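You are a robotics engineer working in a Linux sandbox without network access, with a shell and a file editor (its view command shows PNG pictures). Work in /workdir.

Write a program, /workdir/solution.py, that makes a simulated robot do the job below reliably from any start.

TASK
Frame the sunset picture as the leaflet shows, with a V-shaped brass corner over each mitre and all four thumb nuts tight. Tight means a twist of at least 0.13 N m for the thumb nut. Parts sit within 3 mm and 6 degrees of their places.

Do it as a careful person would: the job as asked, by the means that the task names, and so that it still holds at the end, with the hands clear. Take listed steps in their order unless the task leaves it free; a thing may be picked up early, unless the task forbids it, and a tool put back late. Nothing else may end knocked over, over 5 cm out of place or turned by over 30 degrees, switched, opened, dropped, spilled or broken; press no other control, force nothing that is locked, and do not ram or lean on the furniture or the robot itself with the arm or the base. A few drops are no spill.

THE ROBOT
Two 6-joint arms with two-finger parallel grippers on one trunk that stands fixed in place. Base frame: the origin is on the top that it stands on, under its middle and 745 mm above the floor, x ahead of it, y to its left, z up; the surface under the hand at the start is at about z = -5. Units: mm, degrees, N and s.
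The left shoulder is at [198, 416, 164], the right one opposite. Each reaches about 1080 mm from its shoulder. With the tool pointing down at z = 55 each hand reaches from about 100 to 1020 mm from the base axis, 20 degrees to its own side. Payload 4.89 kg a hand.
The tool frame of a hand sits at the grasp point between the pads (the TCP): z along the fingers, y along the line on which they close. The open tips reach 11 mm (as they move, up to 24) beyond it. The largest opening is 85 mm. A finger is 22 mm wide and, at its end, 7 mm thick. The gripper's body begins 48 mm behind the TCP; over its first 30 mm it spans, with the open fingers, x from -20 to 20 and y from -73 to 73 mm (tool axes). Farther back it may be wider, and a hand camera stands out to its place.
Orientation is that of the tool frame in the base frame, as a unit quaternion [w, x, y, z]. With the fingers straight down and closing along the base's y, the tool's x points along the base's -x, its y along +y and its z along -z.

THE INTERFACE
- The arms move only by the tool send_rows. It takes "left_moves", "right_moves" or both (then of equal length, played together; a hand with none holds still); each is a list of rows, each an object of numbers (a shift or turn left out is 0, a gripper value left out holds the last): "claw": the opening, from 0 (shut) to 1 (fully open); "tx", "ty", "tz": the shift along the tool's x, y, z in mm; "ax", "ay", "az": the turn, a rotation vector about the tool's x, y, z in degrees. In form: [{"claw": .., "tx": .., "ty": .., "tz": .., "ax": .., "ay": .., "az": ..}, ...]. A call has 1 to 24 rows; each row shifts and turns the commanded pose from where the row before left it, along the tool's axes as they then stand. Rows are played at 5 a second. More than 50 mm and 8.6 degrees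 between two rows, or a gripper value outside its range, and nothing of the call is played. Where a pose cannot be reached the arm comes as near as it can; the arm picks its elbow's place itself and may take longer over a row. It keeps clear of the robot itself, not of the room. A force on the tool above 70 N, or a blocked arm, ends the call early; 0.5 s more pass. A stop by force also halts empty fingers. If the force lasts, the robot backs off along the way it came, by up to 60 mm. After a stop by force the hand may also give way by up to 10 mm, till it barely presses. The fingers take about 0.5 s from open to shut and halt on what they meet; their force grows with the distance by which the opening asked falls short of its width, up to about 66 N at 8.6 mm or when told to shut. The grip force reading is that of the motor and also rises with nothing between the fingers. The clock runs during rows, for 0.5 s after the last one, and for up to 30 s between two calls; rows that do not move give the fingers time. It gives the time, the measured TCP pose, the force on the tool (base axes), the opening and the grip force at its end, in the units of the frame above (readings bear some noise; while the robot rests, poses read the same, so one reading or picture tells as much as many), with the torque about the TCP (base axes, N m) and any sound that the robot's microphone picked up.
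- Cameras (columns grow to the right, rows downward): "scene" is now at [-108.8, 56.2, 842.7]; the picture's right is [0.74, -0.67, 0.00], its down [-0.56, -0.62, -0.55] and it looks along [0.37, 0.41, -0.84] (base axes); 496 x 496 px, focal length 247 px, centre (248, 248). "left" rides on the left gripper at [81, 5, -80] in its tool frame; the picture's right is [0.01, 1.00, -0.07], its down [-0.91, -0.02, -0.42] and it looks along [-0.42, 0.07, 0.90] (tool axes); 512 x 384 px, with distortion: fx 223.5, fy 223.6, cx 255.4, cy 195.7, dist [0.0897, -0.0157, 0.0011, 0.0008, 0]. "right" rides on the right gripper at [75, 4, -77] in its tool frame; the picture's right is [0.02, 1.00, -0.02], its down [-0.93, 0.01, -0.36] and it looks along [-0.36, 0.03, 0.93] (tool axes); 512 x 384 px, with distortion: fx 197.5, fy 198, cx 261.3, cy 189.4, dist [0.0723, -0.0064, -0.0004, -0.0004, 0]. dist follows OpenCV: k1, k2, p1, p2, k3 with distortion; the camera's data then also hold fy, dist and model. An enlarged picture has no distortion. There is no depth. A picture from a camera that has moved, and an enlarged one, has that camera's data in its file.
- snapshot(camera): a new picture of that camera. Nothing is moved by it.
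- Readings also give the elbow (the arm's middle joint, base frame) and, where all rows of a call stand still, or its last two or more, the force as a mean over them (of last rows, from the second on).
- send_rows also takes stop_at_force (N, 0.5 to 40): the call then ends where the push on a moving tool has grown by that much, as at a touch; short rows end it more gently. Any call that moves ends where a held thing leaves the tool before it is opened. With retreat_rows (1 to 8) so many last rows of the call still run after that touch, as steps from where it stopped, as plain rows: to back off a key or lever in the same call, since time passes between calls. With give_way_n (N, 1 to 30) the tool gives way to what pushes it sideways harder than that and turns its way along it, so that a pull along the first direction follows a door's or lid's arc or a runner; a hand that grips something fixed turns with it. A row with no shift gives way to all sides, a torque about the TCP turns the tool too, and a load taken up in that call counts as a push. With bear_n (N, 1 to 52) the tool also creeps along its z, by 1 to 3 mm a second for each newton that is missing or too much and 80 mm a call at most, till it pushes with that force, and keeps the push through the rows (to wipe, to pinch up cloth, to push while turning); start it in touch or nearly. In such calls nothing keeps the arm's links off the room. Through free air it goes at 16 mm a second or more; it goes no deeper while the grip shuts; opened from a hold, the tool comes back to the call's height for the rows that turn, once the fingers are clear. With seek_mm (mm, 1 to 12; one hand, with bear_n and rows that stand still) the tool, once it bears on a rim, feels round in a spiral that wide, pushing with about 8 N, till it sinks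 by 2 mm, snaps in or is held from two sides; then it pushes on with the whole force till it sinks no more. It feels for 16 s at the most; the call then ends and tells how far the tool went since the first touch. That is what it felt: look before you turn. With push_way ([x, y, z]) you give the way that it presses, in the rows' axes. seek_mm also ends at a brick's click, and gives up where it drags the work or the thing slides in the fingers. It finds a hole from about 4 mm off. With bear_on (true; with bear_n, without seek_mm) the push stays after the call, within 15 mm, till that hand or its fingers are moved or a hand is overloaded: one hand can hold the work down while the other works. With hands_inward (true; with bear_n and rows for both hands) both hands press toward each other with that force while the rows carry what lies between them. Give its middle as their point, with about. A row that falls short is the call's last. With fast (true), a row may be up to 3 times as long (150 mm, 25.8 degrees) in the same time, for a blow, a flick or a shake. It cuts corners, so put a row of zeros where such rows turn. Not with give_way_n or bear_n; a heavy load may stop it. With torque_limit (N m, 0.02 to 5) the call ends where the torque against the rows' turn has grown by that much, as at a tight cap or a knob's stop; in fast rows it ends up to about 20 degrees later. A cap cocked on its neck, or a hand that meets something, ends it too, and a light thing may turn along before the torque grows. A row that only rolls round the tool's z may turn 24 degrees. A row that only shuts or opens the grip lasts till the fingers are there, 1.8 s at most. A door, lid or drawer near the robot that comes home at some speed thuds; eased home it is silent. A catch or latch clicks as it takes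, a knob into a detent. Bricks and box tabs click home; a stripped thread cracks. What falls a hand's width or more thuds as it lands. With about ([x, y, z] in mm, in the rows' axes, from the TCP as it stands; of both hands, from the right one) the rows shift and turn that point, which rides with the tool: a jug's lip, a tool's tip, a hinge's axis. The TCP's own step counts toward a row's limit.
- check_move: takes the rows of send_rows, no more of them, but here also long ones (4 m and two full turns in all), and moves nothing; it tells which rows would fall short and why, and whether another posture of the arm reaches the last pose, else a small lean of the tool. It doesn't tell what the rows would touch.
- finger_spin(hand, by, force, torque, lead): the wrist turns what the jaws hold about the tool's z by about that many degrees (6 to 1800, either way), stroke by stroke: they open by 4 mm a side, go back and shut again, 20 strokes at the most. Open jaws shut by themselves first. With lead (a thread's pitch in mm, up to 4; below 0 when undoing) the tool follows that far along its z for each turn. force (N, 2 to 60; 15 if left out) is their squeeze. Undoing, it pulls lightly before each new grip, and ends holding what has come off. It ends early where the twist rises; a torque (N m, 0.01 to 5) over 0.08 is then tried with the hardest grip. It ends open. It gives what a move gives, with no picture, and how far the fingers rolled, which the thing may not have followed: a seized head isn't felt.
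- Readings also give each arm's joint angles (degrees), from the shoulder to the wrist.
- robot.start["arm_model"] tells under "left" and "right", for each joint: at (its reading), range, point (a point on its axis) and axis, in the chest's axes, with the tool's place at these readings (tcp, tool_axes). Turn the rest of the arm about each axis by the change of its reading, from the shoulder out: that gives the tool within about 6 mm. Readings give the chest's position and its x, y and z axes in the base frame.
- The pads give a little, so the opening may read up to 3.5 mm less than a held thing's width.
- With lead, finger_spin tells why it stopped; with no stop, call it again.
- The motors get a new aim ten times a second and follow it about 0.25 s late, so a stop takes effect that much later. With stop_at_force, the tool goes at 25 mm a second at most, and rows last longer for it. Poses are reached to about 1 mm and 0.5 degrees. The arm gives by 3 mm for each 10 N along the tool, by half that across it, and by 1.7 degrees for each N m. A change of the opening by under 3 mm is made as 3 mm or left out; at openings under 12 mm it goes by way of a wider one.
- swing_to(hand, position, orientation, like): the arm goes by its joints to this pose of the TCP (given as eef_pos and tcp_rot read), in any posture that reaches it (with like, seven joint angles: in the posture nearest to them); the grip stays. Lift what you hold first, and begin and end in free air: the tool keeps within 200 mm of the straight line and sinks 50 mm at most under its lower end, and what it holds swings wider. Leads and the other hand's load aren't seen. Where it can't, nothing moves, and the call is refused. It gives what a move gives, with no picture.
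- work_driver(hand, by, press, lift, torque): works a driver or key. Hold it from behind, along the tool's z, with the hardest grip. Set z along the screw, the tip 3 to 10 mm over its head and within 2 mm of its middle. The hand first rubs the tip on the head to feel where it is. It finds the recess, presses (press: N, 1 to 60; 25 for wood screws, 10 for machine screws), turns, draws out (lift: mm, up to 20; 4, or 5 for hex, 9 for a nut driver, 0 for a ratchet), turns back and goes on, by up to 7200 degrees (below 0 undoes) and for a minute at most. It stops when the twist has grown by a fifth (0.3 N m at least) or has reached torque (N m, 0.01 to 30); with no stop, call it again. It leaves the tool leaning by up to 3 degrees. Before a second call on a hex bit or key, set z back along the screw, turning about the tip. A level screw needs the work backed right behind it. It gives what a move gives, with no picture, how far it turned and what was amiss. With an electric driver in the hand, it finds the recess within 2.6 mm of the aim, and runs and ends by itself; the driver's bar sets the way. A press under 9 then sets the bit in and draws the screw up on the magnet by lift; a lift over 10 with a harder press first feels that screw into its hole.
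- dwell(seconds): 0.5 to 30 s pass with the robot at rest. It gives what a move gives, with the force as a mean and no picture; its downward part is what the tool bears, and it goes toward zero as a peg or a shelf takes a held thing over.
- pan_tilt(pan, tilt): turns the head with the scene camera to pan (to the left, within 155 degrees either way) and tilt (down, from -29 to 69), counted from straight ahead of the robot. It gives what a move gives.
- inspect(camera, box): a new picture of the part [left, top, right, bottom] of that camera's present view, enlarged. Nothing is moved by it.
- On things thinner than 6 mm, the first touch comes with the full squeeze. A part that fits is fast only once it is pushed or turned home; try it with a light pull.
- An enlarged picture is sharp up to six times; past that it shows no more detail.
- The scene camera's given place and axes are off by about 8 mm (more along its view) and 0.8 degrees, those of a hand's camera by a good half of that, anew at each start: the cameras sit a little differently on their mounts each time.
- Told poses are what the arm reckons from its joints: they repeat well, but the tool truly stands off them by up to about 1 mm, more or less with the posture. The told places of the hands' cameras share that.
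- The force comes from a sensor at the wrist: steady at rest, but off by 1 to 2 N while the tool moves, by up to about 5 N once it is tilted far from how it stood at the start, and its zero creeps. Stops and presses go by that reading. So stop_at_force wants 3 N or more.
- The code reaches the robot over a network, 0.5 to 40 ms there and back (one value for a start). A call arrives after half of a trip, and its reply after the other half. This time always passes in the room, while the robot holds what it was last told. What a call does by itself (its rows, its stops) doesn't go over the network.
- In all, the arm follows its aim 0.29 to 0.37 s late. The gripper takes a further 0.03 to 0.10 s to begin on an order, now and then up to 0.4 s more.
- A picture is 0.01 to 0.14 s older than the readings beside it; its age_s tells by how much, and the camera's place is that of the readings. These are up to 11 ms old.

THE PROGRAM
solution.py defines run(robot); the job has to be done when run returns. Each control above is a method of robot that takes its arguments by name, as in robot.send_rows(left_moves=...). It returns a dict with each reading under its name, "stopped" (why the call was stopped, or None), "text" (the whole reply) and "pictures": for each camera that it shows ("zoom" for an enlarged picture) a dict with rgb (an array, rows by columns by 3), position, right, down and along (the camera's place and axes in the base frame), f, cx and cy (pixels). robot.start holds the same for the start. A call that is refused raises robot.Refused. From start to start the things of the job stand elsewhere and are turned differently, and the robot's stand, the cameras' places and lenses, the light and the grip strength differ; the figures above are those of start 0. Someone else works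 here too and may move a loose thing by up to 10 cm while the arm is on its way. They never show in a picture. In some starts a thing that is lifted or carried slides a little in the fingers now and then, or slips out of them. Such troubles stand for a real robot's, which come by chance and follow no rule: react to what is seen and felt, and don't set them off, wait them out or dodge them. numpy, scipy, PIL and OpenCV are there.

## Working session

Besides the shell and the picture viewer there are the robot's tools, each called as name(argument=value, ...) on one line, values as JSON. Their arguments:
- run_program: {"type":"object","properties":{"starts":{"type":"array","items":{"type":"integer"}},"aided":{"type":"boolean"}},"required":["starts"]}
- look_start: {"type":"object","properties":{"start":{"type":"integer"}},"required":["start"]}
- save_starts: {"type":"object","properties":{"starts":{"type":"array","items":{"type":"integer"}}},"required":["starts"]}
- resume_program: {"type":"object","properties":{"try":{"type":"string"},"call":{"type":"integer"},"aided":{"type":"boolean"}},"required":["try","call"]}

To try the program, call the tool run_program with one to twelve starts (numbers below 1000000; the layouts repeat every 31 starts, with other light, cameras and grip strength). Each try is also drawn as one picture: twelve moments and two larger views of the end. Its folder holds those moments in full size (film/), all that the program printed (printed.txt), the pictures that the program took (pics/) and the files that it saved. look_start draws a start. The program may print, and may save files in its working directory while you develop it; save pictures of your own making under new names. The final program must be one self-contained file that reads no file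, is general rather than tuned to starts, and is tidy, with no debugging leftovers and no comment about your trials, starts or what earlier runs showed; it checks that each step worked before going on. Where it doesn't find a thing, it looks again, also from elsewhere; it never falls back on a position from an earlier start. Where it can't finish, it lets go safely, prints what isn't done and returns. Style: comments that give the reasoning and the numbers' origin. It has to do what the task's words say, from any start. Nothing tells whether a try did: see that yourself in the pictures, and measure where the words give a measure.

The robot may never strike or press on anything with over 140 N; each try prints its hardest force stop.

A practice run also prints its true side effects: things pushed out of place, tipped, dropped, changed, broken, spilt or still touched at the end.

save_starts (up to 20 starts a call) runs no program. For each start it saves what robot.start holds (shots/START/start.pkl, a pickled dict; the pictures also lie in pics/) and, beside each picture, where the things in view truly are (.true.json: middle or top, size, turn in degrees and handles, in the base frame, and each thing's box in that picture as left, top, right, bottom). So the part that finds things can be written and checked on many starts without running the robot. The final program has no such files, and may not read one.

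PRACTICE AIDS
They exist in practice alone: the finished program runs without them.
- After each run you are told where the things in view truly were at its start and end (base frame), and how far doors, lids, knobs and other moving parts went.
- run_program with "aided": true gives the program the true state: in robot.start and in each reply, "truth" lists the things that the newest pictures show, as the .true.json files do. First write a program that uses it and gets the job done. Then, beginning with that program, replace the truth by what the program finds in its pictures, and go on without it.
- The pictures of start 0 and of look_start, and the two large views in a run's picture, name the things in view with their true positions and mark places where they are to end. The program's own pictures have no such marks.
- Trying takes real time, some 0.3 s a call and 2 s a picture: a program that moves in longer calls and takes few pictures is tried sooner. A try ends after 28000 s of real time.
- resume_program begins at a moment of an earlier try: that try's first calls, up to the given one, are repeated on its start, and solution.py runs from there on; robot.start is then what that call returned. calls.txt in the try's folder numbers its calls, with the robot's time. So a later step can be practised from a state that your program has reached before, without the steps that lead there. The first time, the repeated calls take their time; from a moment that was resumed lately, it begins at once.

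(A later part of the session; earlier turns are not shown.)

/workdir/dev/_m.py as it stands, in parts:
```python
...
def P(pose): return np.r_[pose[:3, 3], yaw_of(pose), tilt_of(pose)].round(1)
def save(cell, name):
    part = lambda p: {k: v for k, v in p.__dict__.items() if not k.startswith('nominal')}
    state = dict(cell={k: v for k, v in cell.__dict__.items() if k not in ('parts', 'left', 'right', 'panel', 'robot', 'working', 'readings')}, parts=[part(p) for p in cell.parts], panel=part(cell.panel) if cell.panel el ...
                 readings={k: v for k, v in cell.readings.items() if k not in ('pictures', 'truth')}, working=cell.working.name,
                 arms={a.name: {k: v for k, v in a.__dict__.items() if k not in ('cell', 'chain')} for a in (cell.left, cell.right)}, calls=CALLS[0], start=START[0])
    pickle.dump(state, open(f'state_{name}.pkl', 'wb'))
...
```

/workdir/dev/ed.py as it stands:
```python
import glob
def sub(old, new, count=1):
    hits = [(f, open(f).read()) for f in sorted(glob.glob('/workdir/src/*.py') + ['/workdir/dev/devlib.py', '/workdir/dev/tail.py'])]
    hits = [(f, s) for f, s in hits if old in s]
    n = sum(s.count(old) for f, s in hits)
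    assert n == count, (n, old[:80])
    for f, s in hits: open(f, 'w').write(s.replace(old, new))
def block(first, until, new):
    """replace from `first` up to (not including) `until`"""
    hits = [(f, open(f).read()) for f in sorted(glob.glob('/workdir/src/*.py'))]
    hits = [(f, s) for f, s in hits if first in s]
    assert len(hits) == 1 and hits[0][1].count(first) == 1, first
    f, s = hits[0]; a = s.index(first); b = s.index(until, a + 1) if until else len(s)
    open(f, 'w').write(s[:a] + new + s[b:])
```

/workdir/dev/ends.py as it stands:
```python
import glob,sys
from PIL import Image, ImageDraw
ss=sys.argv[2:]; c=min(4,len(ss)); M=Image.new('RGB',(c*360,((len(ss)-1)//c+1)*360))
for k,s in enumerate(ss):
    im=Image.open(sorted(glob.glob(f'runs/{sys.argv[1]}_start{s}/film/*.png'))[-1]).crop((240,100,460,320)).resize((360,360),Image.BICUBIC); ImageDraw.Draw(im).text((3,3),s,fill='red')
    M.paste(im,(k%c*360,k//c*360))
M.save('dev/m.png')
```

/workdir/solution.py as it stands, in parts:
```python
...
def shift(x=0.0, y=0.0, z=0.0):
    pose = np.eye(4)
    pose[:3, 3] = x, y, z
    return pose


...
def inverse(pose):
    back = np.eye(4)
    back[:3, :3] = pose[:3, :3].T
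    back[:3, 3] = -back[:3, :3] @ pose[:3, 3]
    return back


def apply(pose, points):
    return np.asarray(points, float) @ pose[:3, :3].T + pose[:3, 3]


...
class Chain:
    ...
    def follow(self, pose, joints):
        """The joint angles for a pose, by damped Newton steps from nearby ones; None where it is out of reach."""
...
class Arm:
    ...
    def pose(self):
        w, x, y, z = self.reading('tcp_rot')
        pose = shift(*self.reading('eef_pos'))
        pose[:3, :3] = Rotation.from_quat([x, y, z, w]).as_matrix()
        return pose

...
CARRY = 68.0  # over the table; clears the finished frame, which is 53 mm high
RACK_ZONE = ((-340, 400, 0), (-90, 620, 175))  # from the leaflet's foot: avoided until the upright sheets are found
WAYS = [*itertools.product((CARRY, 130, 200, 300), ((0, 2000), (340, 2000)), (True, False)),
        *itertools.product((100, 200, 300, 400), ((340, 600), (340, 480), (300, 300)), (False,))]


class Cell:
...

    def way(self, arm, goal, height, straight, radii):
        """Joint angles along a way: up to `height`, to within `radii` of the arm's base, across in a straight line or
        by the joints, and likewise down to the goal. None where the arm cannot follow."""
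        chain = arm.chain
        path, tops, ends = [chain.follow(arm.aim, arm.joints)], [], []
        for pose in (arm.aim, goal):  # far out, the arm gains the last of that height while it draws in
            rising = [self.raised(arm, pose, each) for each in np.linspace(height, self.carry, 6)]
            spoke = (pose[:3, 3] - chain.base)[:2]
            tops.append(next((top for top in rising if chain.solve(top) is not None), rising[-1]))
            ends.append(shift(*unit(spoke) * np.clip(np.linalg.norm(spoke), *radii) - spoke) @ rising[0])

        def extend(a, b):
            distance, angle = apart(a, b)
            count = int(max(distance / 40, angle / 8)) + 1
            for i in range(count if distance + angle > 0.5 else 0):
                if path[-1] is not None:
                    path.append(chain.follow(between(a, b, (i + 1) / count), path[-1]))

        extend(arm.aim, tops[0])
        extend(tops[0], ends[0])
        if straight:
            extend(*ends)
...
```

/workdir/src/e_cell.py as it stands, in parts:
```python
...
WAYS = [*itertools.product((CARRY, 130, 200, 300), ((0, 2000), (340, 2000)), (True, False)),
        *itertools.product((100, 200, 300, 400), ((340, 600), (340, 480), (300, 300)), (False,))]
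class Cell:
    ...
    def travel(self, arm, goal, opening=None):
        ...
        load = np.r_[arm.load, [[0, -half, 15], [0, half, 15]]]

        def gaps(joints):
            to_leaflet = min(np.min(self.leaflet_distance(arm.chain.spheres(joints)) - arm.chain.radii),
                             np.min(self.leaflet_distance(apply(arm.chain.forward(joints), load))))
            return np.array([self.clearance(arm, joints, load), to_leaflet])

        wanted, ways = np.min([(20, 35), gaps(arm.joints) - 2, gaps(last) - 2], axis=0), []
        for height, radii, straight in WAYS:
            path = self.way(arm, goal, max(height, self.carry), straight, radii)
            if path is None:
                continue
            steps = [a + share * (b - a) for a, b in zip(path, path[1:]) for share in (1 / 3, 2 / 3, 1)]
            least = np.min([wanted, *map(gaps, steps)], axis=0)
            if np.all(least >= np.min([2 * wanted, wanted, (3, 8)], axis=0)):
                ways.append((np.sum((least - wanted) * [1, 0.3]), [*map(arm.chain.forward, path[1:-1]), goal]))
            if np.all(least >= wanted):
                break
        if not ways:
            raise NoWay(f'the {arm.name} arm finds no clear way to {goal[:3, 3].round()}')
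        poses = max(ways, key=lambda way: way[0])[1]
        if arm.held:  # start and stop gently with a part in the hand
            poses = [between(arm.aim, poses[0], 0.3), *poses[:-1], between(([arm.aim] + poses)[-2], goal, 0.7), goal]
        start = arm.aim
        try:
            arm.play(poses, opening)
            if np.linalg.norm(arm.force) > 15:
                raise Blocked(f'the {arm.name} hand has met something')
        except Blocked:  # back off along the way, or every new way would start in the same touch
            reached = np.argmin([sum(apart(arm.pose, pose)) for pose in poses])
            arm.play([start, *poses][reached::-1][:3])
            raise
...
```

```bash
cd /workdir && export OMP_NUM_THREADS=1; cp src/e_cell.py /tmp/e_cell.py; python3 - <<'E'
s=open('src/e_cell.py').read()
s=s.replace("""            if np.all(least >= np.min([2 * wanted""","""            G=np.array([*map(gaps, steps)]); DBG.append((height, radii, straight, least.round(1), G.argmin(0), len(G)))
            if np.all(least >= np.min([2 * wanted""").replace("        for height, radii, straight in WAYS:","        DBG=[]\n        for height, radii, straight in WAYS:").replace("        if not ways:\n","        if not ways:\n            open('/tmp/dbg','a').write(f'{wanted} {gaps(arm.joints)} {gaps(last)} {P(arm.pose)} {P(goal)} {P(self.leaflet)} {self.leaflet_half}\\n'+'\\n'.join(map(str,DBG))+'\\n')\n")
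open('src/e_cell.py','w').write(s)
E
rm -f /tmp/dbg; timeout 100 python3 dev/sim.py 15 | cut -c1-250; cp /tmp/e_cell.py src/e_cell.py; head -32 /tmp/dbg; grep -n "def let_go" -A32 src/*.py | cut -d- -f3-
```

```text
15 24s 246 leaflet=13@7 sheet=76@1 arm=59@1 lll ['17', '17']    ['7: the left arm finds no clear way to [322. 108.  93.].', '7: the long rail is not where it seemed to be.', 'FAILED']
[20.   26.25] [29.7  28.25] [ 66.82 128.43] [ 533.1 -282.4   68.3 -173.     0. ] [322.2 107.6  92.6 170.    0. ] [553.5  10.7  -9.7  -8.    0. ] 224.0
(68.0, (0, 2000), True, array([-28.4, -38.4]), array([11, 11]), 42)
(68.0, (0, 2000), False, array([-43.4, -53.4]), array([12, 12]), 42)
(68.0, (340, 2000), True, array([-28.4, -38.4]), array([11, 11]), 42)
(68.0, (340, 2000), False, array([-43.4, -53.4]), array([12, 12]), 42)
(130, (0, 2000), True, array([ -9.9, -19.9]), array([15, 15]), 51)
(130, (0, 2000), False, array([-18., -28.]), array([16, 16]), 51)
(130, (340, 2000), True, array([ -9.9, -19.9]), array([15, 15]), 51)
(130, (340, 2000), False, array([-18., -28.]), array([16, 16]), 51)
(200, (0, 2000), True, array([10.1,  0.1]), array([18, 18]), 63)
(200, (0, 2000), False, array([ 3.8, -6.2]), array([19, 19]), 63)
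(200, (340, 2000), True, array([10.1,  0.1]), array([18, 18]), 63)
(200, (340, 2000), False, array([ 3.8, -6.2]), array([19, 19]), 63)
(100, (340, 600), False, array([-15.9, -25.9]), array([12, 12]), 45)
(100, (340, 480), False, array([-18.1, -28.1]), array([12, 12]), 48)
(100, (300, 300), False, array([-14.9, -24.9]), array([12, 12]), 69)
(200, (340, 600), False, array([ 6.2, -3.8]), array([16, 16]), 60)
(200, (340, 480), False, array([ 6.6, -3.4]), array([16, 16]), 63)
(200, (300, 300), False, array([ 6.8, -3.2]), array([15, 15]), 84)
(300, (340, 600), False, array([ 7.1, -2.9]), array([16, 16]), 69)
(300, (340, 480), False, array([ 9.1, -0.9]), array([15, 15]), 69)
(300, (300, 300), False, array([ 5.6, -4.4]), array([16, 16]), 93)
(400, (340, 600), False, array([ 8.4, -1.6]), array([14, 14]), 81)
(400, (340, 480), False, array([ 7.3, -2.7]), array([14, 14]), 81)
(400, (300, 300), False, array([ 3., -7.]), array([13, 13]), 102)
src/h_sheets.py:102:def let_go(cell, arm):
    """Puts what the hand still holds back where it was taken, or else straight down, and lifts the hand clear.
    What has slipped out is noted as lying under the hand, to be looked for from there."""
    arm.play([arm.aim] * 2)
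    part = arm.held
    if part and arm.reading('grip_force') > 5 and arm.opening > 1.2:
        try:
            cell.travel(arm, shift(z=42) @ arm.source @ arm.hold)
        except (NoWay, Blocked):
            print('There is no way back, so the part is set down here.')
        arm.lower(cell.raised(arm, shift(z=-500) @ arm.aim, -3))
    elif part:
        cell.astray.add(part.kind)
    if part:
        centre = apply(arm.pose, arm.load.mean(0))
        arm.held, part.pose = None, arm.source
        if part.kind not in THICKNESS:
            part.pose = lying(*part.pose[:3, 3], yaw_of(arm.pose @ inverse(arm.hold)))
        if part.kind not in UPRIGHT:
            part.pose = shift(*(centre - part.centre)[:2]) @ part.pose
        elif np.linalg.norm((centre - cell.slot)[:2]) > 60:  # any nearer, it may be back in its slot
            part.pose = lying(*centre[:2], cell.table, 0)
        cell.parts.insert(0, part)
    if arm.lowered:
        arm.grip(min(85, arm.opening + 10))
        arm.rise(50)


# ---------------------------------------------------------------------------------------------------------------------
# Picture and pane. They stand upright and can only be held by their top edge, but the gripper is too thick to lay them
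# flat. So the foot is set down against the far pins, and the sheet is let down leaning on the lower finger.

SLANT = 55.0  # degrees from the level; the wrist then stays well over the table
```

```bash
cd /workdir && export OMP_NUM_THREADS=1; grep -n "\.way(\|WAYS" src/*.py dev/sim.py | cut -c1-150; cat > /tmp/e.py <<'E'
exec(open('/workdir/dev/ed.py').read())
sub("LEAFLET_SLOPE = 60.0  # degrees from the level, by its corners in two views; it is 400 to 440 mm wide and up to 280 high",
    "LEAFLET_SLOPE = 60.0  # degrees from the level, by its corners in two views; it is 400 to 440 mm wide, up to 280 high")
sub("""((0, 2000), (340, 2000)), (True, False)),
        *itertools.product((100, 200, 300, 400), ((340, 600), (340, 480), (300, 300)), (False,))]
""", """((0, 2000), (340, 2000)), (True, False), (0,)),
        *itertools.product((100, 200, 300, 400), ((340, 600), (340, 480), (300, 300)), (False,), (0,)),
        *itertools.product((CARRY, 200), ((0, 2000),), (True, False), (150,))]  # height, radii, straight, back
""")
sub("""    def way(self, arm, goal, height, straight, radii):
        \"\"\"Joint angles along a way: up to `height`, to within `radii` of the arm's base, across in a straight line or
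        by the joints, and likewise down to the goal. None where the arm cannot follow.\"\"\"
""", """    def way(self, arm, goal, height, straight, radii, back):
        \"\"\"Joint angles along a way: up to `height`, to within `radii` of the arm's base or `back` from the leaflet's
        foot, across in a straight line or by the joints, and likewise down to the goal. None if the arm can't.\"\"\"
""")
sub("""*radii) - spoke) @ rising[0])
""", """*radii) - spoke) @ rising[0])
            if back and self.leaflet is not None:  # from beside the leaflet, a direct way would cut its corner
                short = max(0, back + apply(inverse(self.leaflet), pose[:3, 3])[0])
                ends[-1] = shift(*-short * self.leaflet[:3, 0]) @ ends[-1]
""")
sub("""        for height, radii, straight in WAYS:
            path = self.way(arm, goal, max(height, self.carry), straight, radii)
""", """        for height, radii, straight, back in WAYS:
            path = self.way(arm, goal, max(height, self.carry), straight, radii, back)
""")
E
python3 /tmp/e.py && (timeout 200 python3 dev/sim.py 15 17 3 25 1 12 > /tmp/sa.txt & timeout 200 python3 dev/sim.py 21 16 27 5 6 > /tmp/sb.txt; wait); cat /tmp/sa.txt /tmp/sb.txt | cut -c1-220; python3 dev/final.py | head -3; cp solution.py old/final_v5.py; diff old/final_v4.py solution.py
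```

```text
src/e_cell.py:9:WAYS = [*itertools.product((CARRY, 130, 200, 300), ((0, 2000), (340, 2000)), (True, False)),
src/e_cell.py:196:        for height, radii, straight in WAYS:
src/e_cell.py:197:            path = self.way(arm, goal, max(height, self.carry), straight, radii)
15 23s 468 leaflet=14@7 sheet=76@1 arm=59@1 lllllllllrrrr ['17', '17']  missing n  
17 18s 451 leaflet=11@0.1 sheet=83@1 arm=43@12 l1lllllllllll ['17', '17']  missing nn  
3 25s 483 leaflet=32@5 sheet=77@1 arm=77@1 llllllllllllll3 ['17', '17']    
25 20s 504 leaflet=31@19 sheet=25@0.25 arm=82@0.90 llllllrrr1r4rrrr ['17', '17']    
1 17s 493 leaflet=37@16 sheet=50@0.24 arm=82@0.68 llllllr3r1rrrrrr ['17', '17']    
12 11s 429 leaflet=27@19 sheet=191@4 arm=185@0.14 llllllllllllll ['-10', '-25']    
21 32s 565 leaflet=9@17 sheet=86@5 arm=71@19 llrrlllllllll4r1 ['17', '17'] slide  ['1r'] 
16 16s 402 leaflet=22@5 sheet=73@1 arm=68@10 llllll3r1rrr ['17', '17']  missing cnnn  
27 16s 460 leaflet=18@17 sheet=38@1 arm=73@12 lllllllllllll ['17', '17']  missing n  
5 25s 531 leaflet=32@17 sheet=85@1 arm=68@16 l1lllllr3r1rrrrrr ['17', '17']    
6 48s 599 leaflet=26@19 sheet=85@1 arm=57@end lllrrl1rrrrllll1 ['16', '15'] slide  ['1r', '1r'] 
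lines 2891 long 0
unused top []
unused attr set() []
607c607
< LEAFLET_SLOPE = 54.0  # degrees from the level; it is 400 to 440 mm wide and up to 280 high
---
> LEAFLET_SLOPE = 60.0  # degrees from the level, by its corners in two views; it is 400 to 440 mm wide, up to 280 high
727,728c727,729
< WAYS = [*itertools.product((CARRY, 130, 200, 300), ((0, 2000), (340, 2000)), (True, False)),
<         *itertools.product((100, 200, 300, 400), ((340, 600), (340, 480), (300, 300)), (False,))]
---
> WAYS = [*itertools.product((CARRY, 130, 200, 300), ((0, 2000), (340, 2000)), (True, False), (0,)),
>         *itertools.product((100, 200, 300, 400), ((340, 600), (340, 480), (300, 300)), (False,), (0,)),
>         *itertools.product((CARRY, 200), ((0, 2000),), (True, False), (150,))]  # height, radii, straight, back
862,864c863,865
<     def way(self, arm, goal, height, straight, radii):
<         """Joint angles along a way: up to `height`, to within `radii` of the arm's base, across in a straight line or
<         by the joints, and likewise down to the goal. None where the arm cannot follow."""
---
>     def way(self, arm, goal, height, straight, radii, back):
>         """Joint angles along a way: up to `height`, to within `radii` of the arm's base or `back` from the leaflet's
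>         foot, across in a straight line or by the joints, and likewise down to the goal. None if the arm can't."""
871a873,875
>             if back and self.leaflet is not None:  # from beside the leaflet, a direct way would cut its corner
>                 short = max(0, back + apply(inverse(self.leaflet), pose[:3, 3])[0])
>                 ends[-1] = shift(*-short * self.leaflet[:3, 0]) @ ends[-1]
914,915c918,919
<         for height, radii, straight in WAYS:
<             path = self.way(arm, goal, max(height, self.carry), straight, radii)
---
>         for height, radii, straight, back in WAYS:
>             path = self.way(arm, goal, max(height, self.carry), straight, radii, back)
1034c1038,1040
<             if self.ease(arm, [pose], arm.load) > room and self.in_sight(arm, pose, point):
---
>             tips = apply(pose, box_corners((-11, -50, 0), (11, 50, 11)))  # the open fingers' ends
>             ease = min(self.ease(arm, [pose], arm.load), self.leaflet_distance(tips).min() - 5)
>             if ease > room and self.in_sight(arm, pose, point):
1306c1312
<             score *= colours.at(apply(pose, face)).mean() * (cell.leaflet_distance(pose[:3, 3]) > -12) / 2
---
>             score *= colours.at(apply(pose, face)).mean() * (cell.leaflet_distance(pose[:3, 3]) > -6) / 2
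```

```bash
cd /workdir && cp -r src old/src_v5; cmp solution.py old/final_v5.py; pgrep -af "dev/"
```

```text
904 bash /dev/fd/3
14487 bash /dev/fd/3
14488 bash /dev/fd/3
```

run_program(starts=[542,482,486,540,490])

```text
start 542: the program ran to its end; ended at 1368 s after 854 calls; force stops 0; side effects: none; picture: runs/073_start542/film.png
truly, at the start (base frame, mm): frame back panel middle [317.0, 143.0, 13.0], turned -10.0 degrees; sunset picture middle [392.0, 504.0, 66.0], turned -6.0 degrees; black spacer middle [282.0, 388.0, 2.0], turned -96.0 degrees; cream window mount middle [460.0, 370.0, 3.0], turned -102.0 degrees; clear pane middle [396.0, 545.0, 66.0], turned -6.0 degrees; long frame rail middle [553.0, -280.0, 0.0], turned 7.0 degrees; short frame rail middle [225.0, -162.0, 0.0], turned -4.0 degrees; long frame rail middle [330.0, -205.0, 0.0], turned -171.0 degrees; short frame rail middle [202.0, -6.0, 0.0], turned 6.0 degrees; brass corner middle [282.0, -330.0, 3.0], turned -96.0 degrees; brass corner middle [364.0, -345.0, 3.0], turned -118.0 degrees; brass corner middle [451.0, -358.0, 3.0], turned -93.0 degrees; brass corner middle [533.0, -363.0, 3.0], turned 108.0 degrees; thumb nut middle [469.0, 215.0, -4.0], turned -119.0 degrees; thumb nut middle [474.0, 25.0, -4.0], turned -13.0 degrees; thumb nut middle [386.0, -55.0, -4.0], turned -34.0 degrees
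truly, at the end (base frame, mm): frame back panel middle [317.0, 143.0, 13.0], turned -10.0 degrees; sunset picture middle [317.0, 143.0, 4.0], turned 169.0 degrees; cream window mount middle [317.0, 142.0, 12.0], turned -10.0 degrees; clear pane middle [317.0, 143.0, 14.0], turned -10.0 degrees; long frame rail middle [304.0, 68.0, 13.0], turned -10.0 degrees; short frame rail middle [219.0, 160.0, 13.0], turned -101.0 degrees; long frame rail middle [331.0, 218.0, 13.0], turned 170.0 degrees; short frame rail middle [415.0, 125.0, 13.0], turned 80.0 degrees; brass corner middle [386.0, 72.0, 25.0], turned 79.0 degrees; brass corner middle [406.0, 184.0, 25.0], turned 170.0 degrees; brass corner middle [228.0, 101.0, 25.0], turned -11.0 degrees; brass corner middle [248.0, 213.0, 25.0], turned -100.0 degrees; thumb nut middle [399.0, 54.0, 33.0], turned 136.0 degrees; thumb nut middle [209.0, 88.0, 33.0], turned -103.0 degrees; thumb nut middle [425.0, 197.0, 33.0], turned 150.0 degrees; thumb nut middle [235.0, 232.0, 33.0], turned -50.0 degrees
Done: finding the kit.
Done: measuring the right camera.
Done: the picture.
Done: finding the pane.
Done: the spacer.
Done: the window mount.
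Done: the pane.
Done: a long rail.
Done: a long rail.
Done: a short rail.
Done: a short rail.
Done: bringing the studs within reach.
Done: a brass corner.
Done: a brass corner.
Done: a brass corner.
Done: a brass corner.
Done: a thumb nut.
Done: a thumb nut.
Done: a thumb nut.
Done: a thumb nut.
Done: taking the hands clear.

start 482: the program ran to its end; ended at 1295 s after 824 calls; force stops 0; side effects: none; picture: runs/073_start482/film.png
truly, at the start (base frame, mm): frame back panel middle [313.0, 172.0, 16.0], turned 177.0 degrees; sunset picture middle [291.0, 562.0, 70.0], turned -180.0 degrees; black spacer middle [225.0, 409.0, 5.0], turned -82.0 degrees; cream window mount middle [403.0, 405.0, 7.0], turned -88.0 degrees; clear pane middle [291.0, 605.0, 70.0], turned -180.0 degrees; long frame rail middle [237.0, -35.0, 4.0], turned 7.0 degrees; short frame rail middle [174.0, -164.0, 4.0], turned 13.0 degrees; long frame rail middle [310.0, -91.0, 4.0], turned 11.0 degrees; short frame rail middle [289.0, -202.0, 4.0], turned 5.0 degrees; brass corner middle [126.0, -273.0, 7.0], turned -76.0 degrees; brass corner middle [204.0, -270.0, 7.0], turned -90.0 degrees; brass corner middle [286.0, -267.0, 7.0], turned -81.0 degrees; brass corner middle [362.0, -267.0, 7.0], turned -81.0 degrees; thumb nut middle [370.0, -15.0, 0.0], turned 164.0 degrees; thumb nut middle [448.0, 51.0, 0.0], turned 3.0 degrees; thumb nut middle [431.0, 12.0, 0.0], turned 79.0 degrees
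truly, at the end (base frame, mm): frame back panel middle [312.0, 173.0, 16.0], turned 177.0 degrees; sunset picture middle [312.0, 173.0, 8.0], turned 177.0 degrees; cream window mount middle [312.0, 173.0, 15.0], turned -3.0 degrees; clear pane middle [312.0, 173.0, 18.0], turned -3.0 degrees; long frame rail middle [316.0, 249.0, 17.0], turned 177.0 degrees; short frame rail middle [412.0, 167.0, 17.0], turned 87.0 degrees; long frame rail middle [308.0, 96.0, 17.0], turned -3.0 degrees; short frame rail middle [212.0, 178.0, 17.0], turned -93.0 degrees; brass corner middle [235.0, 233.0, 29.0], turned -93.0 degrees; brass corner middle [390.0, 112.0, 29.0], turned 87.0 degrees; brass corner middle [395.0, 225.0, 29.0], turned 177.0 degrees; brass corner middle [229.0, 120.0, 29.0], turned -3.0 degrees; thumb nut middle [413.0, 241.0, 37.0], turned -34.0 degrees; thumb nut middle [405.0, 95.0, 37.0], turned -142.0 degrees; thumb nut middle [219.0, 251.0, 37.0], turned -59.0 degrees; thumb nut middle [211.0, 104.0, 37.0], turned 177.0 degrees
Done: finding the kit.
Done: measuring the right camera.
Done: the picture.
Done: finding the pane.
Done: the spacer.
Done: the window mount.
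Done: the pane.
Done: a long rail.
Done: a long rail.
Done: a short rail.
Done: a short rail.
Done: bringing the studs within reach.
Done: a brass corner.
Done: a brass corner.
Done: a brass corner.
Done: a brass corner.
Done: a thumb nut.
Done: a thumb nut.
Done: a thumb nut.
Done: a thumb nut.
Done: taking the hands clear.

start 486: the program ran to its end; ended at 1523 s after 922 calls; force stops 0; side effects: none; picture: runs/073_start486/film.png
truly, at the start (base frame, mm): frame back panel middle [347.0, 299.0, 22.0], turned -86.0 degrees; sunset picture middle [326.0, 764.0, 80.0], turned 1.0 degrees; black spacer middle [307.0, 554.0, 10.0], turned -87.0 degrees; cream window mount middle [489.0, 581.0, 9.0], turned -82.0 degrees; clear pane middle [327.0, 719.0, 80.0], turned 1.0 degrees; long frame rail middle [249.0, 1.0, 9.0], turned 8.0 degrees; short frame rail middle [341.0, 127.0, 9.0], turned -174.0 degrees; long frame rail middle [157.0, -168.0, 9.0], turned 67.0 degrees; short frame rail middle [353.0, 67.0, 9.0], turned -6.0 degrees; brass corner middle [346.0, -88.0, 11.0], turned 78.0 degrees; brass corner middle [438.0, -89.0, 11.0], turned -89.0 degrees; brass corner middle [515.0, -87.0, 11.0], turned -108.0 degrees; brass corner middle [603.0, -79.0, 11.0], turned -81.0 degrees; thumb nut middle [484.0, 261.0, 4.0], turned -168.0 degrees; thumb nut middle [497.0, 371.0, 4.0], turned -100.0 degrees; mount rest middle [390.0, 617.0, 3.0], turned -69.0 degrees
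truly, at the end (base frame, mm): frame back panel middle [342.0, 326.0, 22.0], turned -108.0 degrees; sunset picture middle [341.0, 326.0, 13.0], turned -108.0 degrees; cream window mount middle [341.0, 326.0, 21.0], turned 72.0 degrees; clear pane middle [341.0, 326.0, 24.0], turned -108.0 degrees; long frame rail middle [262.0, 351.0, 22.0], turned -108.0 degrees; short frame rail middle [308.0, 223.0, 22.0], turned -17.0 degrees; long frame rail middle [420.0, 301.0, 22.0], turned 72.0 degrees; short frame rail middle [374.0, 429.0, 22.0], turned 163.0 degrees; brass corner middle [309.0, 428.0, 35.0], turned -108.0 degrees; brass corner middle [427.0, 391.0, 35.0], turned 163.0 degrees; brass corner middle [257.0, 261.0, 35.0], turned -17.0 degrees; brass corner middle [374.0, 224.0, 35.0], turned 73.0 degrees; thumb nut middle [449.0, 402.0, 44.0], turned 76.0 degrees; thumb nut middle [298.0, 450.0, 44.0], turned -96.0 degrees; thumb nut middle [385.0, 201.0, 44.0], turned 136.0 degrees; thumb nut middle [234.0, 250.0, 44.0], turned -93.0 degrees
truly, parts that move: light switch rocker turns from -7 (shut) to 7 (open) degrees: 7 at the start, 7 to 7 on the way, 7 at the end
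Done: finding the kit.
Done: measuring the right camera.
Done: the picture.
Done: finding the pane.
Done: the spacer.
Trouble with the window mount: the left arm: stopped in row 6 (left hand): the held thing left the tool; the commanded pose is now the measured one.
Done: the window mount.
Done: the pane.
Done: a long rail.
Done: a long rail.
Done: a short rail.
Done: a short rail.
Done: bringing the studs within reach.
Done: a brass corner.
Done: a brass corner.
Done: a brass corner.
Done: a brass corner.
Done: a thumb nut.
Done: a thumb nut.
Done: a thumb nut.
Done: a thumb nut.
Done: taking the hands clear.

start 540: the program ran to its end; ended at 1556 s after 919 calls; force stops 0; side effects: none; picture: runs/073_start540/film.png
truly, at the start (base frame, mm): frame back panel middle [292.0, 380.0, 16.0], turned -93.0 degrees; sunset picture middle [312.0, 823.0, 72.0], turned -1.0 degrees; black spacer middle [312.0, 699.0, 6.0], turned -89.0 degrees; cream window mount middle [491.0, 662.0, 5.0], turned -105.0 degrees; clear pane middle [312.0, 867.0, 72.0], turned -1.0 degrees; long frame rail middle [330.0, 191.0, 3.0], turned 2.0 degrees; short frame rail middle [32.0, 218.0, 3.0], turned 81.0 degrees; long frame rail middle [353.0, 133.0, 3.0], turned 177.0 degrees; short frame rail middle [306.0, 90.0, 3.0], turned -6.0 degrees; brass corner middle [112.0, -9.0, 7.0], turned -94.0 degrees; brass corner middle [188.0, -10.0, 7.0], turned -93.0 degrees; brass corner middle [261.0, -9.0, 7.0], turned 66.0 degrees; brass corner middle [347.0, -10.0, 7.0], turned 63.0 degrees; thumb nut middle [423.0, 462.0, -1.0], turned 115.0 degrees; thumb nut middle [486.0, 333.0, -1.0], turned 174.0 degrees; thumb nut middle [434.0, 320.0, -1.0], turned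 54.0 degrees
truly, at the end (base frame, mm): frame back panel middle [337.0, 357.0, 16.0], turned -118.0 degrees; sunset picture middle [337.0, 357.0, 7.0], turned -118.0 degrees; cream window mount middle [337.0, 357.0, 15.0], turned 62.0 degrees; clear pane middle [337.0, 357.0, 18.0], turned -118.0 degrees; long frame rail middle [266.0, 394.0, 16.0], turned -118.0 degrees; short frame rail middle [287.0, 264.0, 16.0], turned -28.0 degrees; long frame rail middle [408.0, 319.0, 16.0], turned 62.0 degrees; short frame rail middle [387.0, 449.0, 16.0], turned 152.0 degrees; brass corner middle [429.0, 403.0, 29.0], turned 152.0 degrees; brass corner middle [324.0, 460.0, 29.0], turned -118.0 degrees; brass corner middle [350.0, 254.0, 29.0], turned 61.0 degrees; brass corner middle [244.0, 310.0, 29.0], turned -28.0 degrees; thumb nut middle [317.0, 483.0, 38.0], turned -156.0 degrees; thumb nut middle [453.0, 410.0, 38.0], turned 58.0 degrees
Done: finding the kit.
Done: measuring the right camera.
Done: the picture.
Done: finding the pane.
Done: the spacer.
Done: the window mount.
Done: the pane.
Done: a long rail.
Done: a long rail.
Done: a short rail.
Done: a short rail.
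Done: bringing the studs within reach.
Done: a brass corner.
Done: a brass corner.
Done: a brass corner.
Done: a brass corner.
Done: a thumb nut.
Trouble with a thumb nut: the nut is not where it seemed to be.
Done: a thumb nut.
Done: a thumb nut.
Done: a thumb nut.
Done: taking the hands clear.

start 490: the program ran to its end; ended at 1537 s after 957 calls; force stops 0; side effects: none; picture: runs/073_start490/film.png
truly, at the start (base frame, mm): frame back panel middle [232.0, -16.0, 24.0], turned -93.0 degrees; sunset picture middle [303.0, 415.0, 81.0], turned 180.0 degrees; black spacer middle [241.0, 271.0, 13.0], turned -87.0 degrees; cream window mount middle [421.0, 260.0, 12.0], turned -98.0 degrees; long frame rail middle [313.0, -176.0, 10.0], turned 6.0 degrees; short frame rail middle [405.0, -310.0, 10.0], turned 15.0 degrees; long frame rail middle [371.0, -223.0, 10.0], turned 3.0 degrees; short frame rail middle [6.0, -170.0, 10.0], turned -93.0 degrees; brass corner middle [263.0, -400.0, 13.0], turned 76.0 degrees; brass corner middle [339.0, -396.0, 13.0], turned 71.0 degrees; brass corner middle [416.0, -406.0, 13.0], turned 68.0 degrees; thumb nut middle [457.0, 76.0, 6.0], turned 15.0 degrees; thumb nut middle [394.0, 120.0, 6.0], turned 53.0 degrees; thumb nut middle [450.0, -117.0, 6.0], turned -2.0 degrees; thumb nut middle [517.0, 214.0, 6.0], turned 78.0 degrees; framing leaflet middle [616.0, -75.0, 129.0], turned -92.0 degrees
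truly, at the end (base frame, mm): frame back panel middle [232.0, -18.0, 24.0], turned -93.0 degrees; sunset picture middle [232.0, -18.0, 15.0], turned -93.0 degrees; cream window mount middle [232.0, -19.0, 23.0], turned -93.0 degrees; clear pane middle [231.0, -18.0, 26.0], turned -93.0 degrees; long frame rail middle [150.0, -14.0, 24.0], turned -93.0 degrees; short frame rail middle [238.0, 88.0, 24.0], turned 177.0 degrees; long frame rail middle [314.0, -23.0, 24.0], turned 86.0 degrees; short frame rail middle [225.0, -125.0, 24.0], turned -3.0 degrees; brass corner middle [166.0, -101.0, 37.0], turned -4.0 degrees; brass corner middle [176.0, 72.0, 37.0], turned -93.0 degrees; brass corner middle [298.0, 64.0, 37.0], turned 178.0 degrees; brass corner middle [288.0, -108.0, 37.0], turned 87.0 degrees; thumb nut middle [160.0, 90.0, 46.0], turned 83.0 degrees; thumb nut middle [317.0, 81.0, 46.0], turned 120.0 degrees; thumb nut middle [304.0, -127.0, 46.0], turned -19.0 degrees; thumb nut middle [147.0, -117.0, 46.0], turned 123.0 degrees
truly, parts that move: light switch rocker turns from -7 (shut) to 7 (open) degrees: 7 at the start, 7 to 7 on the way, 7 at the end
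Done: finding the kit.
Done: measuring the right camera.
Done: the picture.
Done: finding the pane.
Done: the spacer.
Done: the window mount.
Done: the pane.
Trouble with a long rail: the left arm: stopped in row 5 (left hand): the held thing left the tool; the commanded pose is now the measured one.
Done: a long rail.
Done: a long rail.
Done: a short rail.
Done: a short rail.
Done: bringing the studs within reach.
Done: a brass corner.
Done: a brass corner.
Trouble with a brass corner: the right arm: stopped in row 17 (right hand): the held thing left the tool; the commanded pose is now the measured one.
Done: a brass corner.
Trouble with a brass corner: the corner is not where it seemed to be.
Done: a brass corner.
Done: a thumb nut.
Done: a thumb nut.
Done: a thumb nut.
Done: a thumb nut.
Done: taking the hands clear.
```

```bash
cd /workdir; cmp solution.py old/final_v5.py
```

```text
(no output)
```

run_program(starts=[492,530,497,481,487])

```text
start 492: the program ran to its end; ended at 1304 s after 838 calls; force stops 0; side effects: none; picture: runs/074_start492/film.png
truly, at the start (base frame, mm): frame back panel middle [340.0, 141.0, 24.0], turned -92.0 degrees; sunset picture middle [375.0, 596.0, 86.0], turned -5.0 degrees; black spacer middle [305.0, 403.0, 13.0], turned -93.0 degrees; cream window mount middle [495.0, 402.0, 12.0], turned -90.0 degrees; clear pane middle [371.0, 548.0, 86.0], turned -5.0 degrees; long frame rail middle [339.0, -29.0, 10.0], turned -6.0 degrees; short frame rail middle [307.0, -150.0, 10.0], turned -10.0 degrees; long frame rail middle [329.0, -95.0, 10.0], turned -7.0 degrees; short frame rail middle [47.0, -178.0, 10.0], turned 61.0 degrees; brass corner middle [198.0, -243.0, 12.0], turned 79.0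 degrees; brass corner middle [275.0, -250.0, 12.0], turned 96.0 degrees; brass corner middle [357.0, -249.0, 12.0], turned 92.0 degrees; brass corner middle [439.0, -255.0, 12.0], turned -83.0 degrees; thumb nut middle [509.0, -19.0, 5.0], turned -178.0 degrees; thumb nut middle [493.0, -53.0, 5.0], turned 61.0 degrees; thumb nut middle [487.0, -109.0, 5.0], turned -21.0 degrees
truly, at the end (base frame, mm): frame back panel middle [338.0, 141.0, 24.0], turned -93.0 degrees; sunset picture middle [339.0, 141.0, 14.0], turned -93.0 degrees; cream window mount middle [338.0, 141.0, 23.0], turned -93.0 degrees; clear pane middle [338.0, 142.0, 26.0], turned 87.0 degrees; long frame rail middle [426.0, 137.0, 24.0], turned 87.0 degrees; short frame rail middle [344.0, 257.0, 24.0], turned 177.0 degrees; long frame rail middle [251.0, 146.0, 24.0], turned -93.0 degrees; short frame rail middle [333.0, 27.0, 24.0], turned -3.0 degrees; brass corner middle [409.0, 231.0, 38.0], turned 177.0 degrees; brass corner middle [400.0, 46.0, 38.0], turned 87.0 degrees; brass corner middle [277.0, 238.0, 38.0], turned -93.0 degrees; brass corner middle [268.0, 53.0, 38.0], turned -3.0 degrees; thumb nut middle [248.0, 34.0, 48.0], turned 122.0 degrees; thumb nut middle [429.0, 249.0, 48.0], turned -101.0 degrees; thumb nut middle [260.0, 257.0, 48.0], turned -148.0 degrees
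Done: finding the kit.
Done: measuring the right camera.
Done: the picture.
Done: finding the pane.
Done: the spacer.
Done: the window mount.
Done: the pane.
Done: a long rail.
Done: a long rail.
Done: a short rail.
Done: a short rail.
Done: bringing the studs within reach.
Done: a brass corner.
Done: a brass corner.
Done: a brass corner.
Done: a brass corner.
Done: a thumb nut.
Done: a thumb nut.
Done: a thumb nut.
Done: a thumb nut.
Done: taking the hands clear.

start 530: the program ran to its end; ended at 1348 s after 853 calls; force stops 0; side effects: none; picture: runs/074_start530/film.png
truly, at the start (base frame, mm): frame back panel middle [268.0, 107.0, 18.0], turned -90.0 degrees; sunset picture middle [293.0, 548.0, 73.0], turned 2.0 degrees; black spacer middle [307.0, 415.0, 6.0], turned -79.0 degrees; cream window mount middle [497.0, 419.0, 7.0], turned -95.0 degrees; clear pane middle [291.0, 591.0, 73.0], turned 2.0 degrees; long frame rail middle [350.0, -46.0, 5.0], turned 3.0 degrees; short frame rail middle [334.0, -182.0, 5.0], turned -6.0 degrees; long frame rail middle [360.0, -96.0, 5.0], turned 1.0 degrees; short frame rail middle [113.0, -76.0, 5.0], turned -85.0 degrees; brass corner middle [190.0, -298.0, 9.0], turned -82.0 degrees; brass corner middle [269.0, -297.0, 9.0], turned -74.0 degrees; brass corner middle [352.0, -296.0, 9.0], turned -77.0 degrees; brass corner middle [445.0, -297.0, 9.0], turned -90.0 degrees; thumb nut middle [471.0, 67.0, 1.0], turned 93.0 degrees; thumb nut middle [397.0, 57.0, 1.0], turned -128.0 degrees; framing leaflet middle [619.0, 74.0, 121.0], turned -88.0 degrees
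truly, at the end (base frame, mm): frame back panel middle [262.0, 105.0, 18.0], turned -91.0 degrees; sunset picture middle [262.0, 104.0, 9.0], turned -91.0 degrees; cream window mount middle [261.0, 105.0, 16.0], turned -91.0 degrees; clear pane middle [262.0, 105.0, 19.0], turned -92.0 degrees; long frame rail middle [183.0, 107.0, 18.0], turned -91.0 degrees; short frame rail middle [260.0, 2.0, 18.0], turned -2.0 degrees; long frame rail middle [340.0, 103.0, 18.0], turned 89.0 degrees; short frame rail middle [264.0, 207.0, 18.0], turned 179.0 degrees; brass corner middle [322.0, 186.0, 30.0], turned 178.0 degrees; brass corner middle [201.0, 24.0, 30.0], turned -1.0 degrees; brass corner middle [204.0, 189.0, 30.0], turned -91.0 degrees; brass corner middle [318.0, 20.0, 30.0], turned 89.0 degrees; thumb nut middle [335.0, 3.0, 39.0], turned 159.0 degrees; thumb nut middle [184.0, 7.0, 39.0], turned 0.0 degrees; thumb nut middle [339.0, 203.0, 39.0], turned -57.0 degrees
Done: finding the kit.
Done: measuring the right camera.
Done: the picture.
Done: finding the pane.
Done: the spacer.
Done: the window mount.
Done: the pane.
Trouble with a long rail: the long rail has moved.
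Done: a long rail.
Done: a long rail.
Done: a short rail.
Done: a short rail.
Done: bringing the studs within reach.
Done: a brass corner.
Done: a brass corner.
Done: a brass corner.
Done: a brass corner.
Done: a thumb nut.
Done: a thumb nut.
Done: a thumb nut.
Done: a thumb nut.
Done: taking the hands clear.

start 497: the program ran to its end; ended at 1397 s after 855 calls; force stops 0; side effects: none; picture: runs/074_start497/film.png
truly, at the start (base frame, mm): frame back panel middle [220.0, 27.0, 18.0], turned -7.0 degrees; black spacer middle [255.0, 288.0, 3.0], turned -83.0 degrees; cream window mount middle [444.0, 295.0, 7.0], turned -96.0 degrees; clear pane middle [279.0, 503.0, 72.0], turned -175.0 degrees; long frame rail middle [299.0, -293.0, 5.0], turned 3.0 degrees; short frame rail middle [366.0, -231.0, 5.0], turned 1.0 degrees; long frame rail middle [324.0, -187.0, 5.0], turned 5.0 degrees; short frame rail middle [378.0, -116.0, 5.0], turned 21.0 degrees; brass corner middle [287.0, -401.0, 9.0], turned -66.0 degrees; brass corner middle [361.0, -385.0, 9.0], turned 108.0 degrees; brass corner middle [434.0, -363.0, 9.0], turned 89.0 degrees; thumb nut middle [478.0, 47.0, 1.0], turned -77.0 degrees; thumb nut middle [472.0, 153.0, 1.0], turned 52.0 degrees; framing leaflet middle [634.0, 4.0, 122.0], turned -85.0 degrees; corner rest middle [328.0, -390.0, 1.0], turned -78.0 degrees; light switch rocker middle [700.0, 356.0, 448.0], turned to 7.0 degrees (shut -7.0, open 7.0)
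truly, at the end (base frame, mm): frame back panel middle [222.0, 28.0, 18.0], turned -7.0 degrees; sunset picture middle [221.0, 28.0, 9.0], turned 173.0 degrees; cream window mount middle [222.0, 28.0, 17.0], turned -7.0 degrees; clear pane middle [222.0, 28.0, 19.0], turned -7.0 degrees; long frame rail middle [213.0, -49.0, 18.0], turned -7.0 degrees; short frame rail middle [121.0, 40.0, 18.0], turned -97.0 degrees; long frame rail middle [231.0, 105.0, 18.0], turned 173.0 degrees; short frame rail middle [322.0, 16.0, 18.0], turned 83.0 degrees; brass corner middle [295.0, -39.0, 30.0], turned 83.0 degrees; brass corner middle [148.0, 94.0, 30.0], turned -96.0 degrees; brass corner middle [309.0, 76.0, 30.0], turned 174.0 degrees; brass corner middle [134.0, -20.0, 30.0], turned -7.0 degrees; thumb nut middle [310.0, -57.0, 38.0], turned -83.0 degrees; thumb nut middle [327.0, 90.0, 38.0], turned 113.0 degrees; thumb nut middle [133.0, 113.0, 38.0], turned 150.0 degrees; thumb nut middle [116.0, -34.0, 38.0], turned 43.0 degrees
truly, parts that move: light switch rocker turns from -7 (shut) to 7 (open) degrees: 7 at the start, 7 to 7 on the way, 7 at the end; door lever turns from 0 (shut) to 40 (open) degrees: -0 at the start, -0 to -0 on the way, -0 at the end
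Done: finding the kit.
Done: measuring the right camera.
Done: the picture.
Done: finding the pane.
Done: the spacer.
Done: the window mount.
Done: the pane.
Done: a long rail.
Trouble with a long rail: the long rail has moved.
Done: a long rail.
Done: a short rail.
Done: a short rail.
Done: bringing the studs within reach.
Done: a brass corner.
Done: a brass corner.
Done: a brass corner.
Done: a brass corner.
Done: a thumb nut.
Done: a thumb nut.
Done: a thumb nut.
Done: a thumb nut.
Done: taking the hands clear.

start 481: the program ran to its end; ended at 1384 s after 853 calls; force stops 0; side effects: none; picture: runs/074_start481/film.png
truly, at the start (base frame, mm): frame back panel middle [355.0, 6.0, 21.0], turned -92.0 degrees; sunset picture middle [382.0, 426.0, 75.0], turned -6.0 degrees; black spacer middle [421.0, 250.0, 12.0], turned -88.0 degrees; cream window mount middle [583.0, 288.0, 11.0], turned -87.0 degrees; long frame rail middle [330.0, -149.0, 9.0], turned 4.0 degrees; short frame rail middle [356.0, -304.0, 9.0], turned -7.0 degrees; long frame rail middle [201.0, -214.0, 9.0], turned -13.0 degrees; short frame rail middle [227.0, -357.0, 9.0], turned -13.0 degrees; brass corner middle [301.0, -438.0, 12.0], turned 80.0 degrees; brass corner middle [370.0, -436.0, 12.0], turned -85.0 degrees; brass corner middle [449.0, -436.0, 12.0], turned -71.0 degrees; thumb nut middle [487.0, -29.0, 5.0], turned -138.0 degrees; light switch rocker middle [770.0, 242.0, 451.0], turned to 7.0 degrees (shut -7.0, open 7.0); framing leaflet middle [634.0, -112.0, 135.0], turned -97.0 degrees; mount rest middle [494.0, 296.0, 4.0], turned -70.0 degrees; corner rest middle [339.0, -439.0, 4.0], turned -87.0 degrees
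truly, at the end (base frame, mm): frame back panel middle [366.0, 2.0, 21.0], turned -97.0 degrees; sunset picture middle [366.0, 2.0, 13.0], turned 83.0 degrees; cream window mount middle [366.0, 2.0, 20.0], turned -97.0 degrees; clear pane middle [367.0, 2.0, 23.0], turned 84.0 degrees; long frame rail middle [290.0, 11.0, 21.0], turned -97.0 degrees; short frame rail middle [355.0, -97.0, 21.0], turned -7.0 degrees; long frame rail middle [442.0, -7.0, 21.0], turned 83.0 degrees; short frame rail middle [378.0, 101.0, 21.0], turned 173.0 degrees; brass corner middle [413.0, -84.0, 34.0], turned 83.0 degrees; brass corner middle [319.0, 88.0, 34.0], turned -97.0 degrees; brass corner middle [300.0, -71.0, 34.0], turned -6.0 degrees; brass corner middle [432.0, 75.0, 34.0], turned 173.0 degrees; thumb nut middle [450.0, 90.0, 42.0], turned 62.0 degrees; thumb nut middle [428.0, -102.0, 42.0], turned -39.0 degrees; thumb nut middle [305.0, 107.0, 42.0], turned -111.0 degrees
truly, parts that move: light switch rocker turns from -7 (shut) to 7 (open) degrees: 7 at the start, 7 to 7 on the way, 7 at the end
Done: finding the kit.
Done: measuring the right camera.
Done: the picture.
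Done: finding the pane.
Done: the spacer.
Done: the window mount.
Done: the pane.
Done: a long rail.
Done: a long rail.
Done: a short rail.
Done: a short rail.
Done: bringing the studs within reach.
Done: a brass corner.
Done: a brass corner.
Done: a brass corner.
Done: a brass corner.
Done: a thumb nut.
Done: a thumb nut.
Done: a thumb nut.
Done: a thumb nut.
Done: taking the hands clear.

start 487: the program ran to its end; ended at 1351 s after 857 calls; force stops 0; side effects: none; picture: runs/074_start487/film.png
truly, at the start (base frame, mm): frame back panel middle [280.0, 15.0, 16.0], turned -179.0 degrees; black spacer middle [422.0, 334.0, 0.0], turned -89.0 degrees; cream window mount middle [222.0, 320.0, 5.0], turned -86.0 degrees; long frame rail middle [327.0, -125.0, 2.0], turned 4.0 degrees; short frame rail middle [46.0, -231.0, 2.0], turned 112.0 degrees; long frame rail middle [350.0, -180.0, 2.0], turned -1.0 degrees; short frame rail middle [338.0, -293.0, 2.0], turned 3.0 degrees; brass corner middle [370.0, -393.0, 5.0], turned 106.0 degrees; brass corner middle [451.0, -370.0, 5.0], turned 110.0 degrees; brass corner middle [531.0, -339.0, 5.0], turned 95.0 degrees; brass corner middle [606.0, -320.0, 5.0], turned -70.0 degrees; thumb nut middle [387.0, 199.0, -2.0], turned -132.0 degrees; thumb nut middle [431.0, -55.0, -2.0], turned 30.0 degrees; thumb nut middle [480.0, -136.0, -2.0], turned -96.0 degrees; thumb nut middle [468.0, -306.0, -2.0], turned 7.0 degrees; framing leaflet middle [630.0, -57.0, 122.0], turned -87.0 degrees
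truly, at the end (base frame, mm): frame back panel middle [280.0, 15.0, 16.0], turned -180.0 degrees; sunset picture middle [280.0, 15.0, 6.0], turned 180.0 degrees; cream window mount middle [280.0, 15.0, 15.0], turned 1.0 degrees; clear pane middle [280.0, 15.0, 18.0], turned 1.0 degrees; long frame rail middle [280.0, 99.0, 16.0], turned -179.0 degrees; short frame rail middle [170.0, 14.0, 16.0], turned -89.0 degrees; long frame rail middle [281.0, -70.0, 16.0], turned 0.0 degrees; short frame rail middle [390.0, 16.0, 16.0], turned 90.0 degrees; brass corner middle [190.0, 77.0, 30.0], turned -89.0 degrees; brass corner middle [192.0, -49.0, 30.0], turned 1.0 degrees; brass corner middle [368.0, 79.0, 30.0], turned -179.0 degrees; brass corner middle [369.0, -48.0, 30.0], turned 90.0 degrees; thumb nut middle [388.0, -66.0, 39.0], turned 108.0 degrees; thumb nut middle [174.0, -67.0, 39.0], turned -171.0 degrees; thumb nut middle [172.0, 95.0, 39.0], turned 77.0 degrees; thumb nut middle [387.0, 97.0, 39.0], turned -164.0 degrees
truly, parts that move: door lever turns from 0 (shut) to 40 (open) degrees: -0 at the start, -0 to -0 on the way, -0 at the end; light switch rocker turns from -7 (shut) to 7 (open) degrees: 7 at the start, 7 to 7 on the way, 7 at the end
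Done: finding the kit.
Done: measuring the right camera.
Done: the picture.
Done: finding the pane.
Done: the spacer.
Done: the window mount.
Done: the pane.
Done: a long rail.
Done: a long rail.
Done: a short rail.
Done: a short rail.
Done: bringing the studs within reach.
Done: a brass corner.
Done: a brass corner.
Done: a brass corner.
Done: a brass corner.
Done: a thumb nut.
Done: a thumb nut.
Done: a thumb nut.
Done: a thumb nut.
Done: taking the hands clear.
```

```bash
cd /workdir; cmp solution.py old/final_v5.py && echo same; grep -n "log(\|DEBUG\|open(\|pickle\|truth" solution.py | grep -v "np.log" | head; python3 dev/ends.py 073 542 482 486 540 490 && cp dev/m.png dev/m0.png && python3 dev/ends.py 074 492 530 497 481 487 && python3 - <<'E'
from PIL import Image
import glob
a,b=Image.open('dev/m0.png'),Image.open('dev/m.png')
M=Image.new('RGB',(1800,1104))
for r,im in enumerate((a,b)):
    M.paste(im.crop((0,0,1440,360)),(0,360*r)); M.paste(im.crop((0,360,360,720)),(1440,360*r))
n=lambda f:int(f.split('/')[-1].split('_')[0])
fs=[f for f in sorted(glob.glob('runs/073_start540/pics/*.png'),key=n) if 'zoom' not in f]
for k,f in enumerate([fs[-6],fs[-2],fs[-1]]): M.paste(Image.open(f).convert('RGB'),(512*k,720))
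M.save('dev/m.png')
E
grep -n -i "N m" solution.py | cut -c1-170
```

```text
same
6:Units are mm, degrees, N and N m. A pose is a 4 x 4 matrix in the base frame.
206:        return min(limits, joints[2] - 25, 70 - abs(joints[4] - 90), 2 * (158 - joints[2]), joints[1] + 55)
343:        return max(1.2, width - 3.5) < self.opening < width + spare
769:        return min(self.arms or [self.left], key=lambda arm: abs(np.linalg.norm(point - arm.chain.base) - 450))
840:        return min(self.room_clearance(arm, joints), np.min(self.room_distance(points)) + 10, max(safe, bare / 4),
847:        """How comfortable a run of poses is: its least clearance in mm or slack in thirds of a degree; 30 is plenty."""
1007:        """An enlarged picture of where these points lie in one just taken, with a margin in mm round them."""
1134:    return max(marks.max(), 0), poses[marks.argmax()]
1267:    return Map(pictures, images, *search_area(cell, 0, near), step)
1584:    return min(spokes, key=np.linalg.norm)
2063:    return min(gaps + [points[:, 2].min() - cell.table] * bool(floor < cell.table - 50))
2402:# Single readings of the twist scatter by 0.03 N m, so means count: the more readings, the nearer their mean may be to
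2573:    spots = [spot for yaw in range(0, 360, 15) for spot in mat.slide(needed, NOTHING, [yaw], 0.7)[:12]]
```

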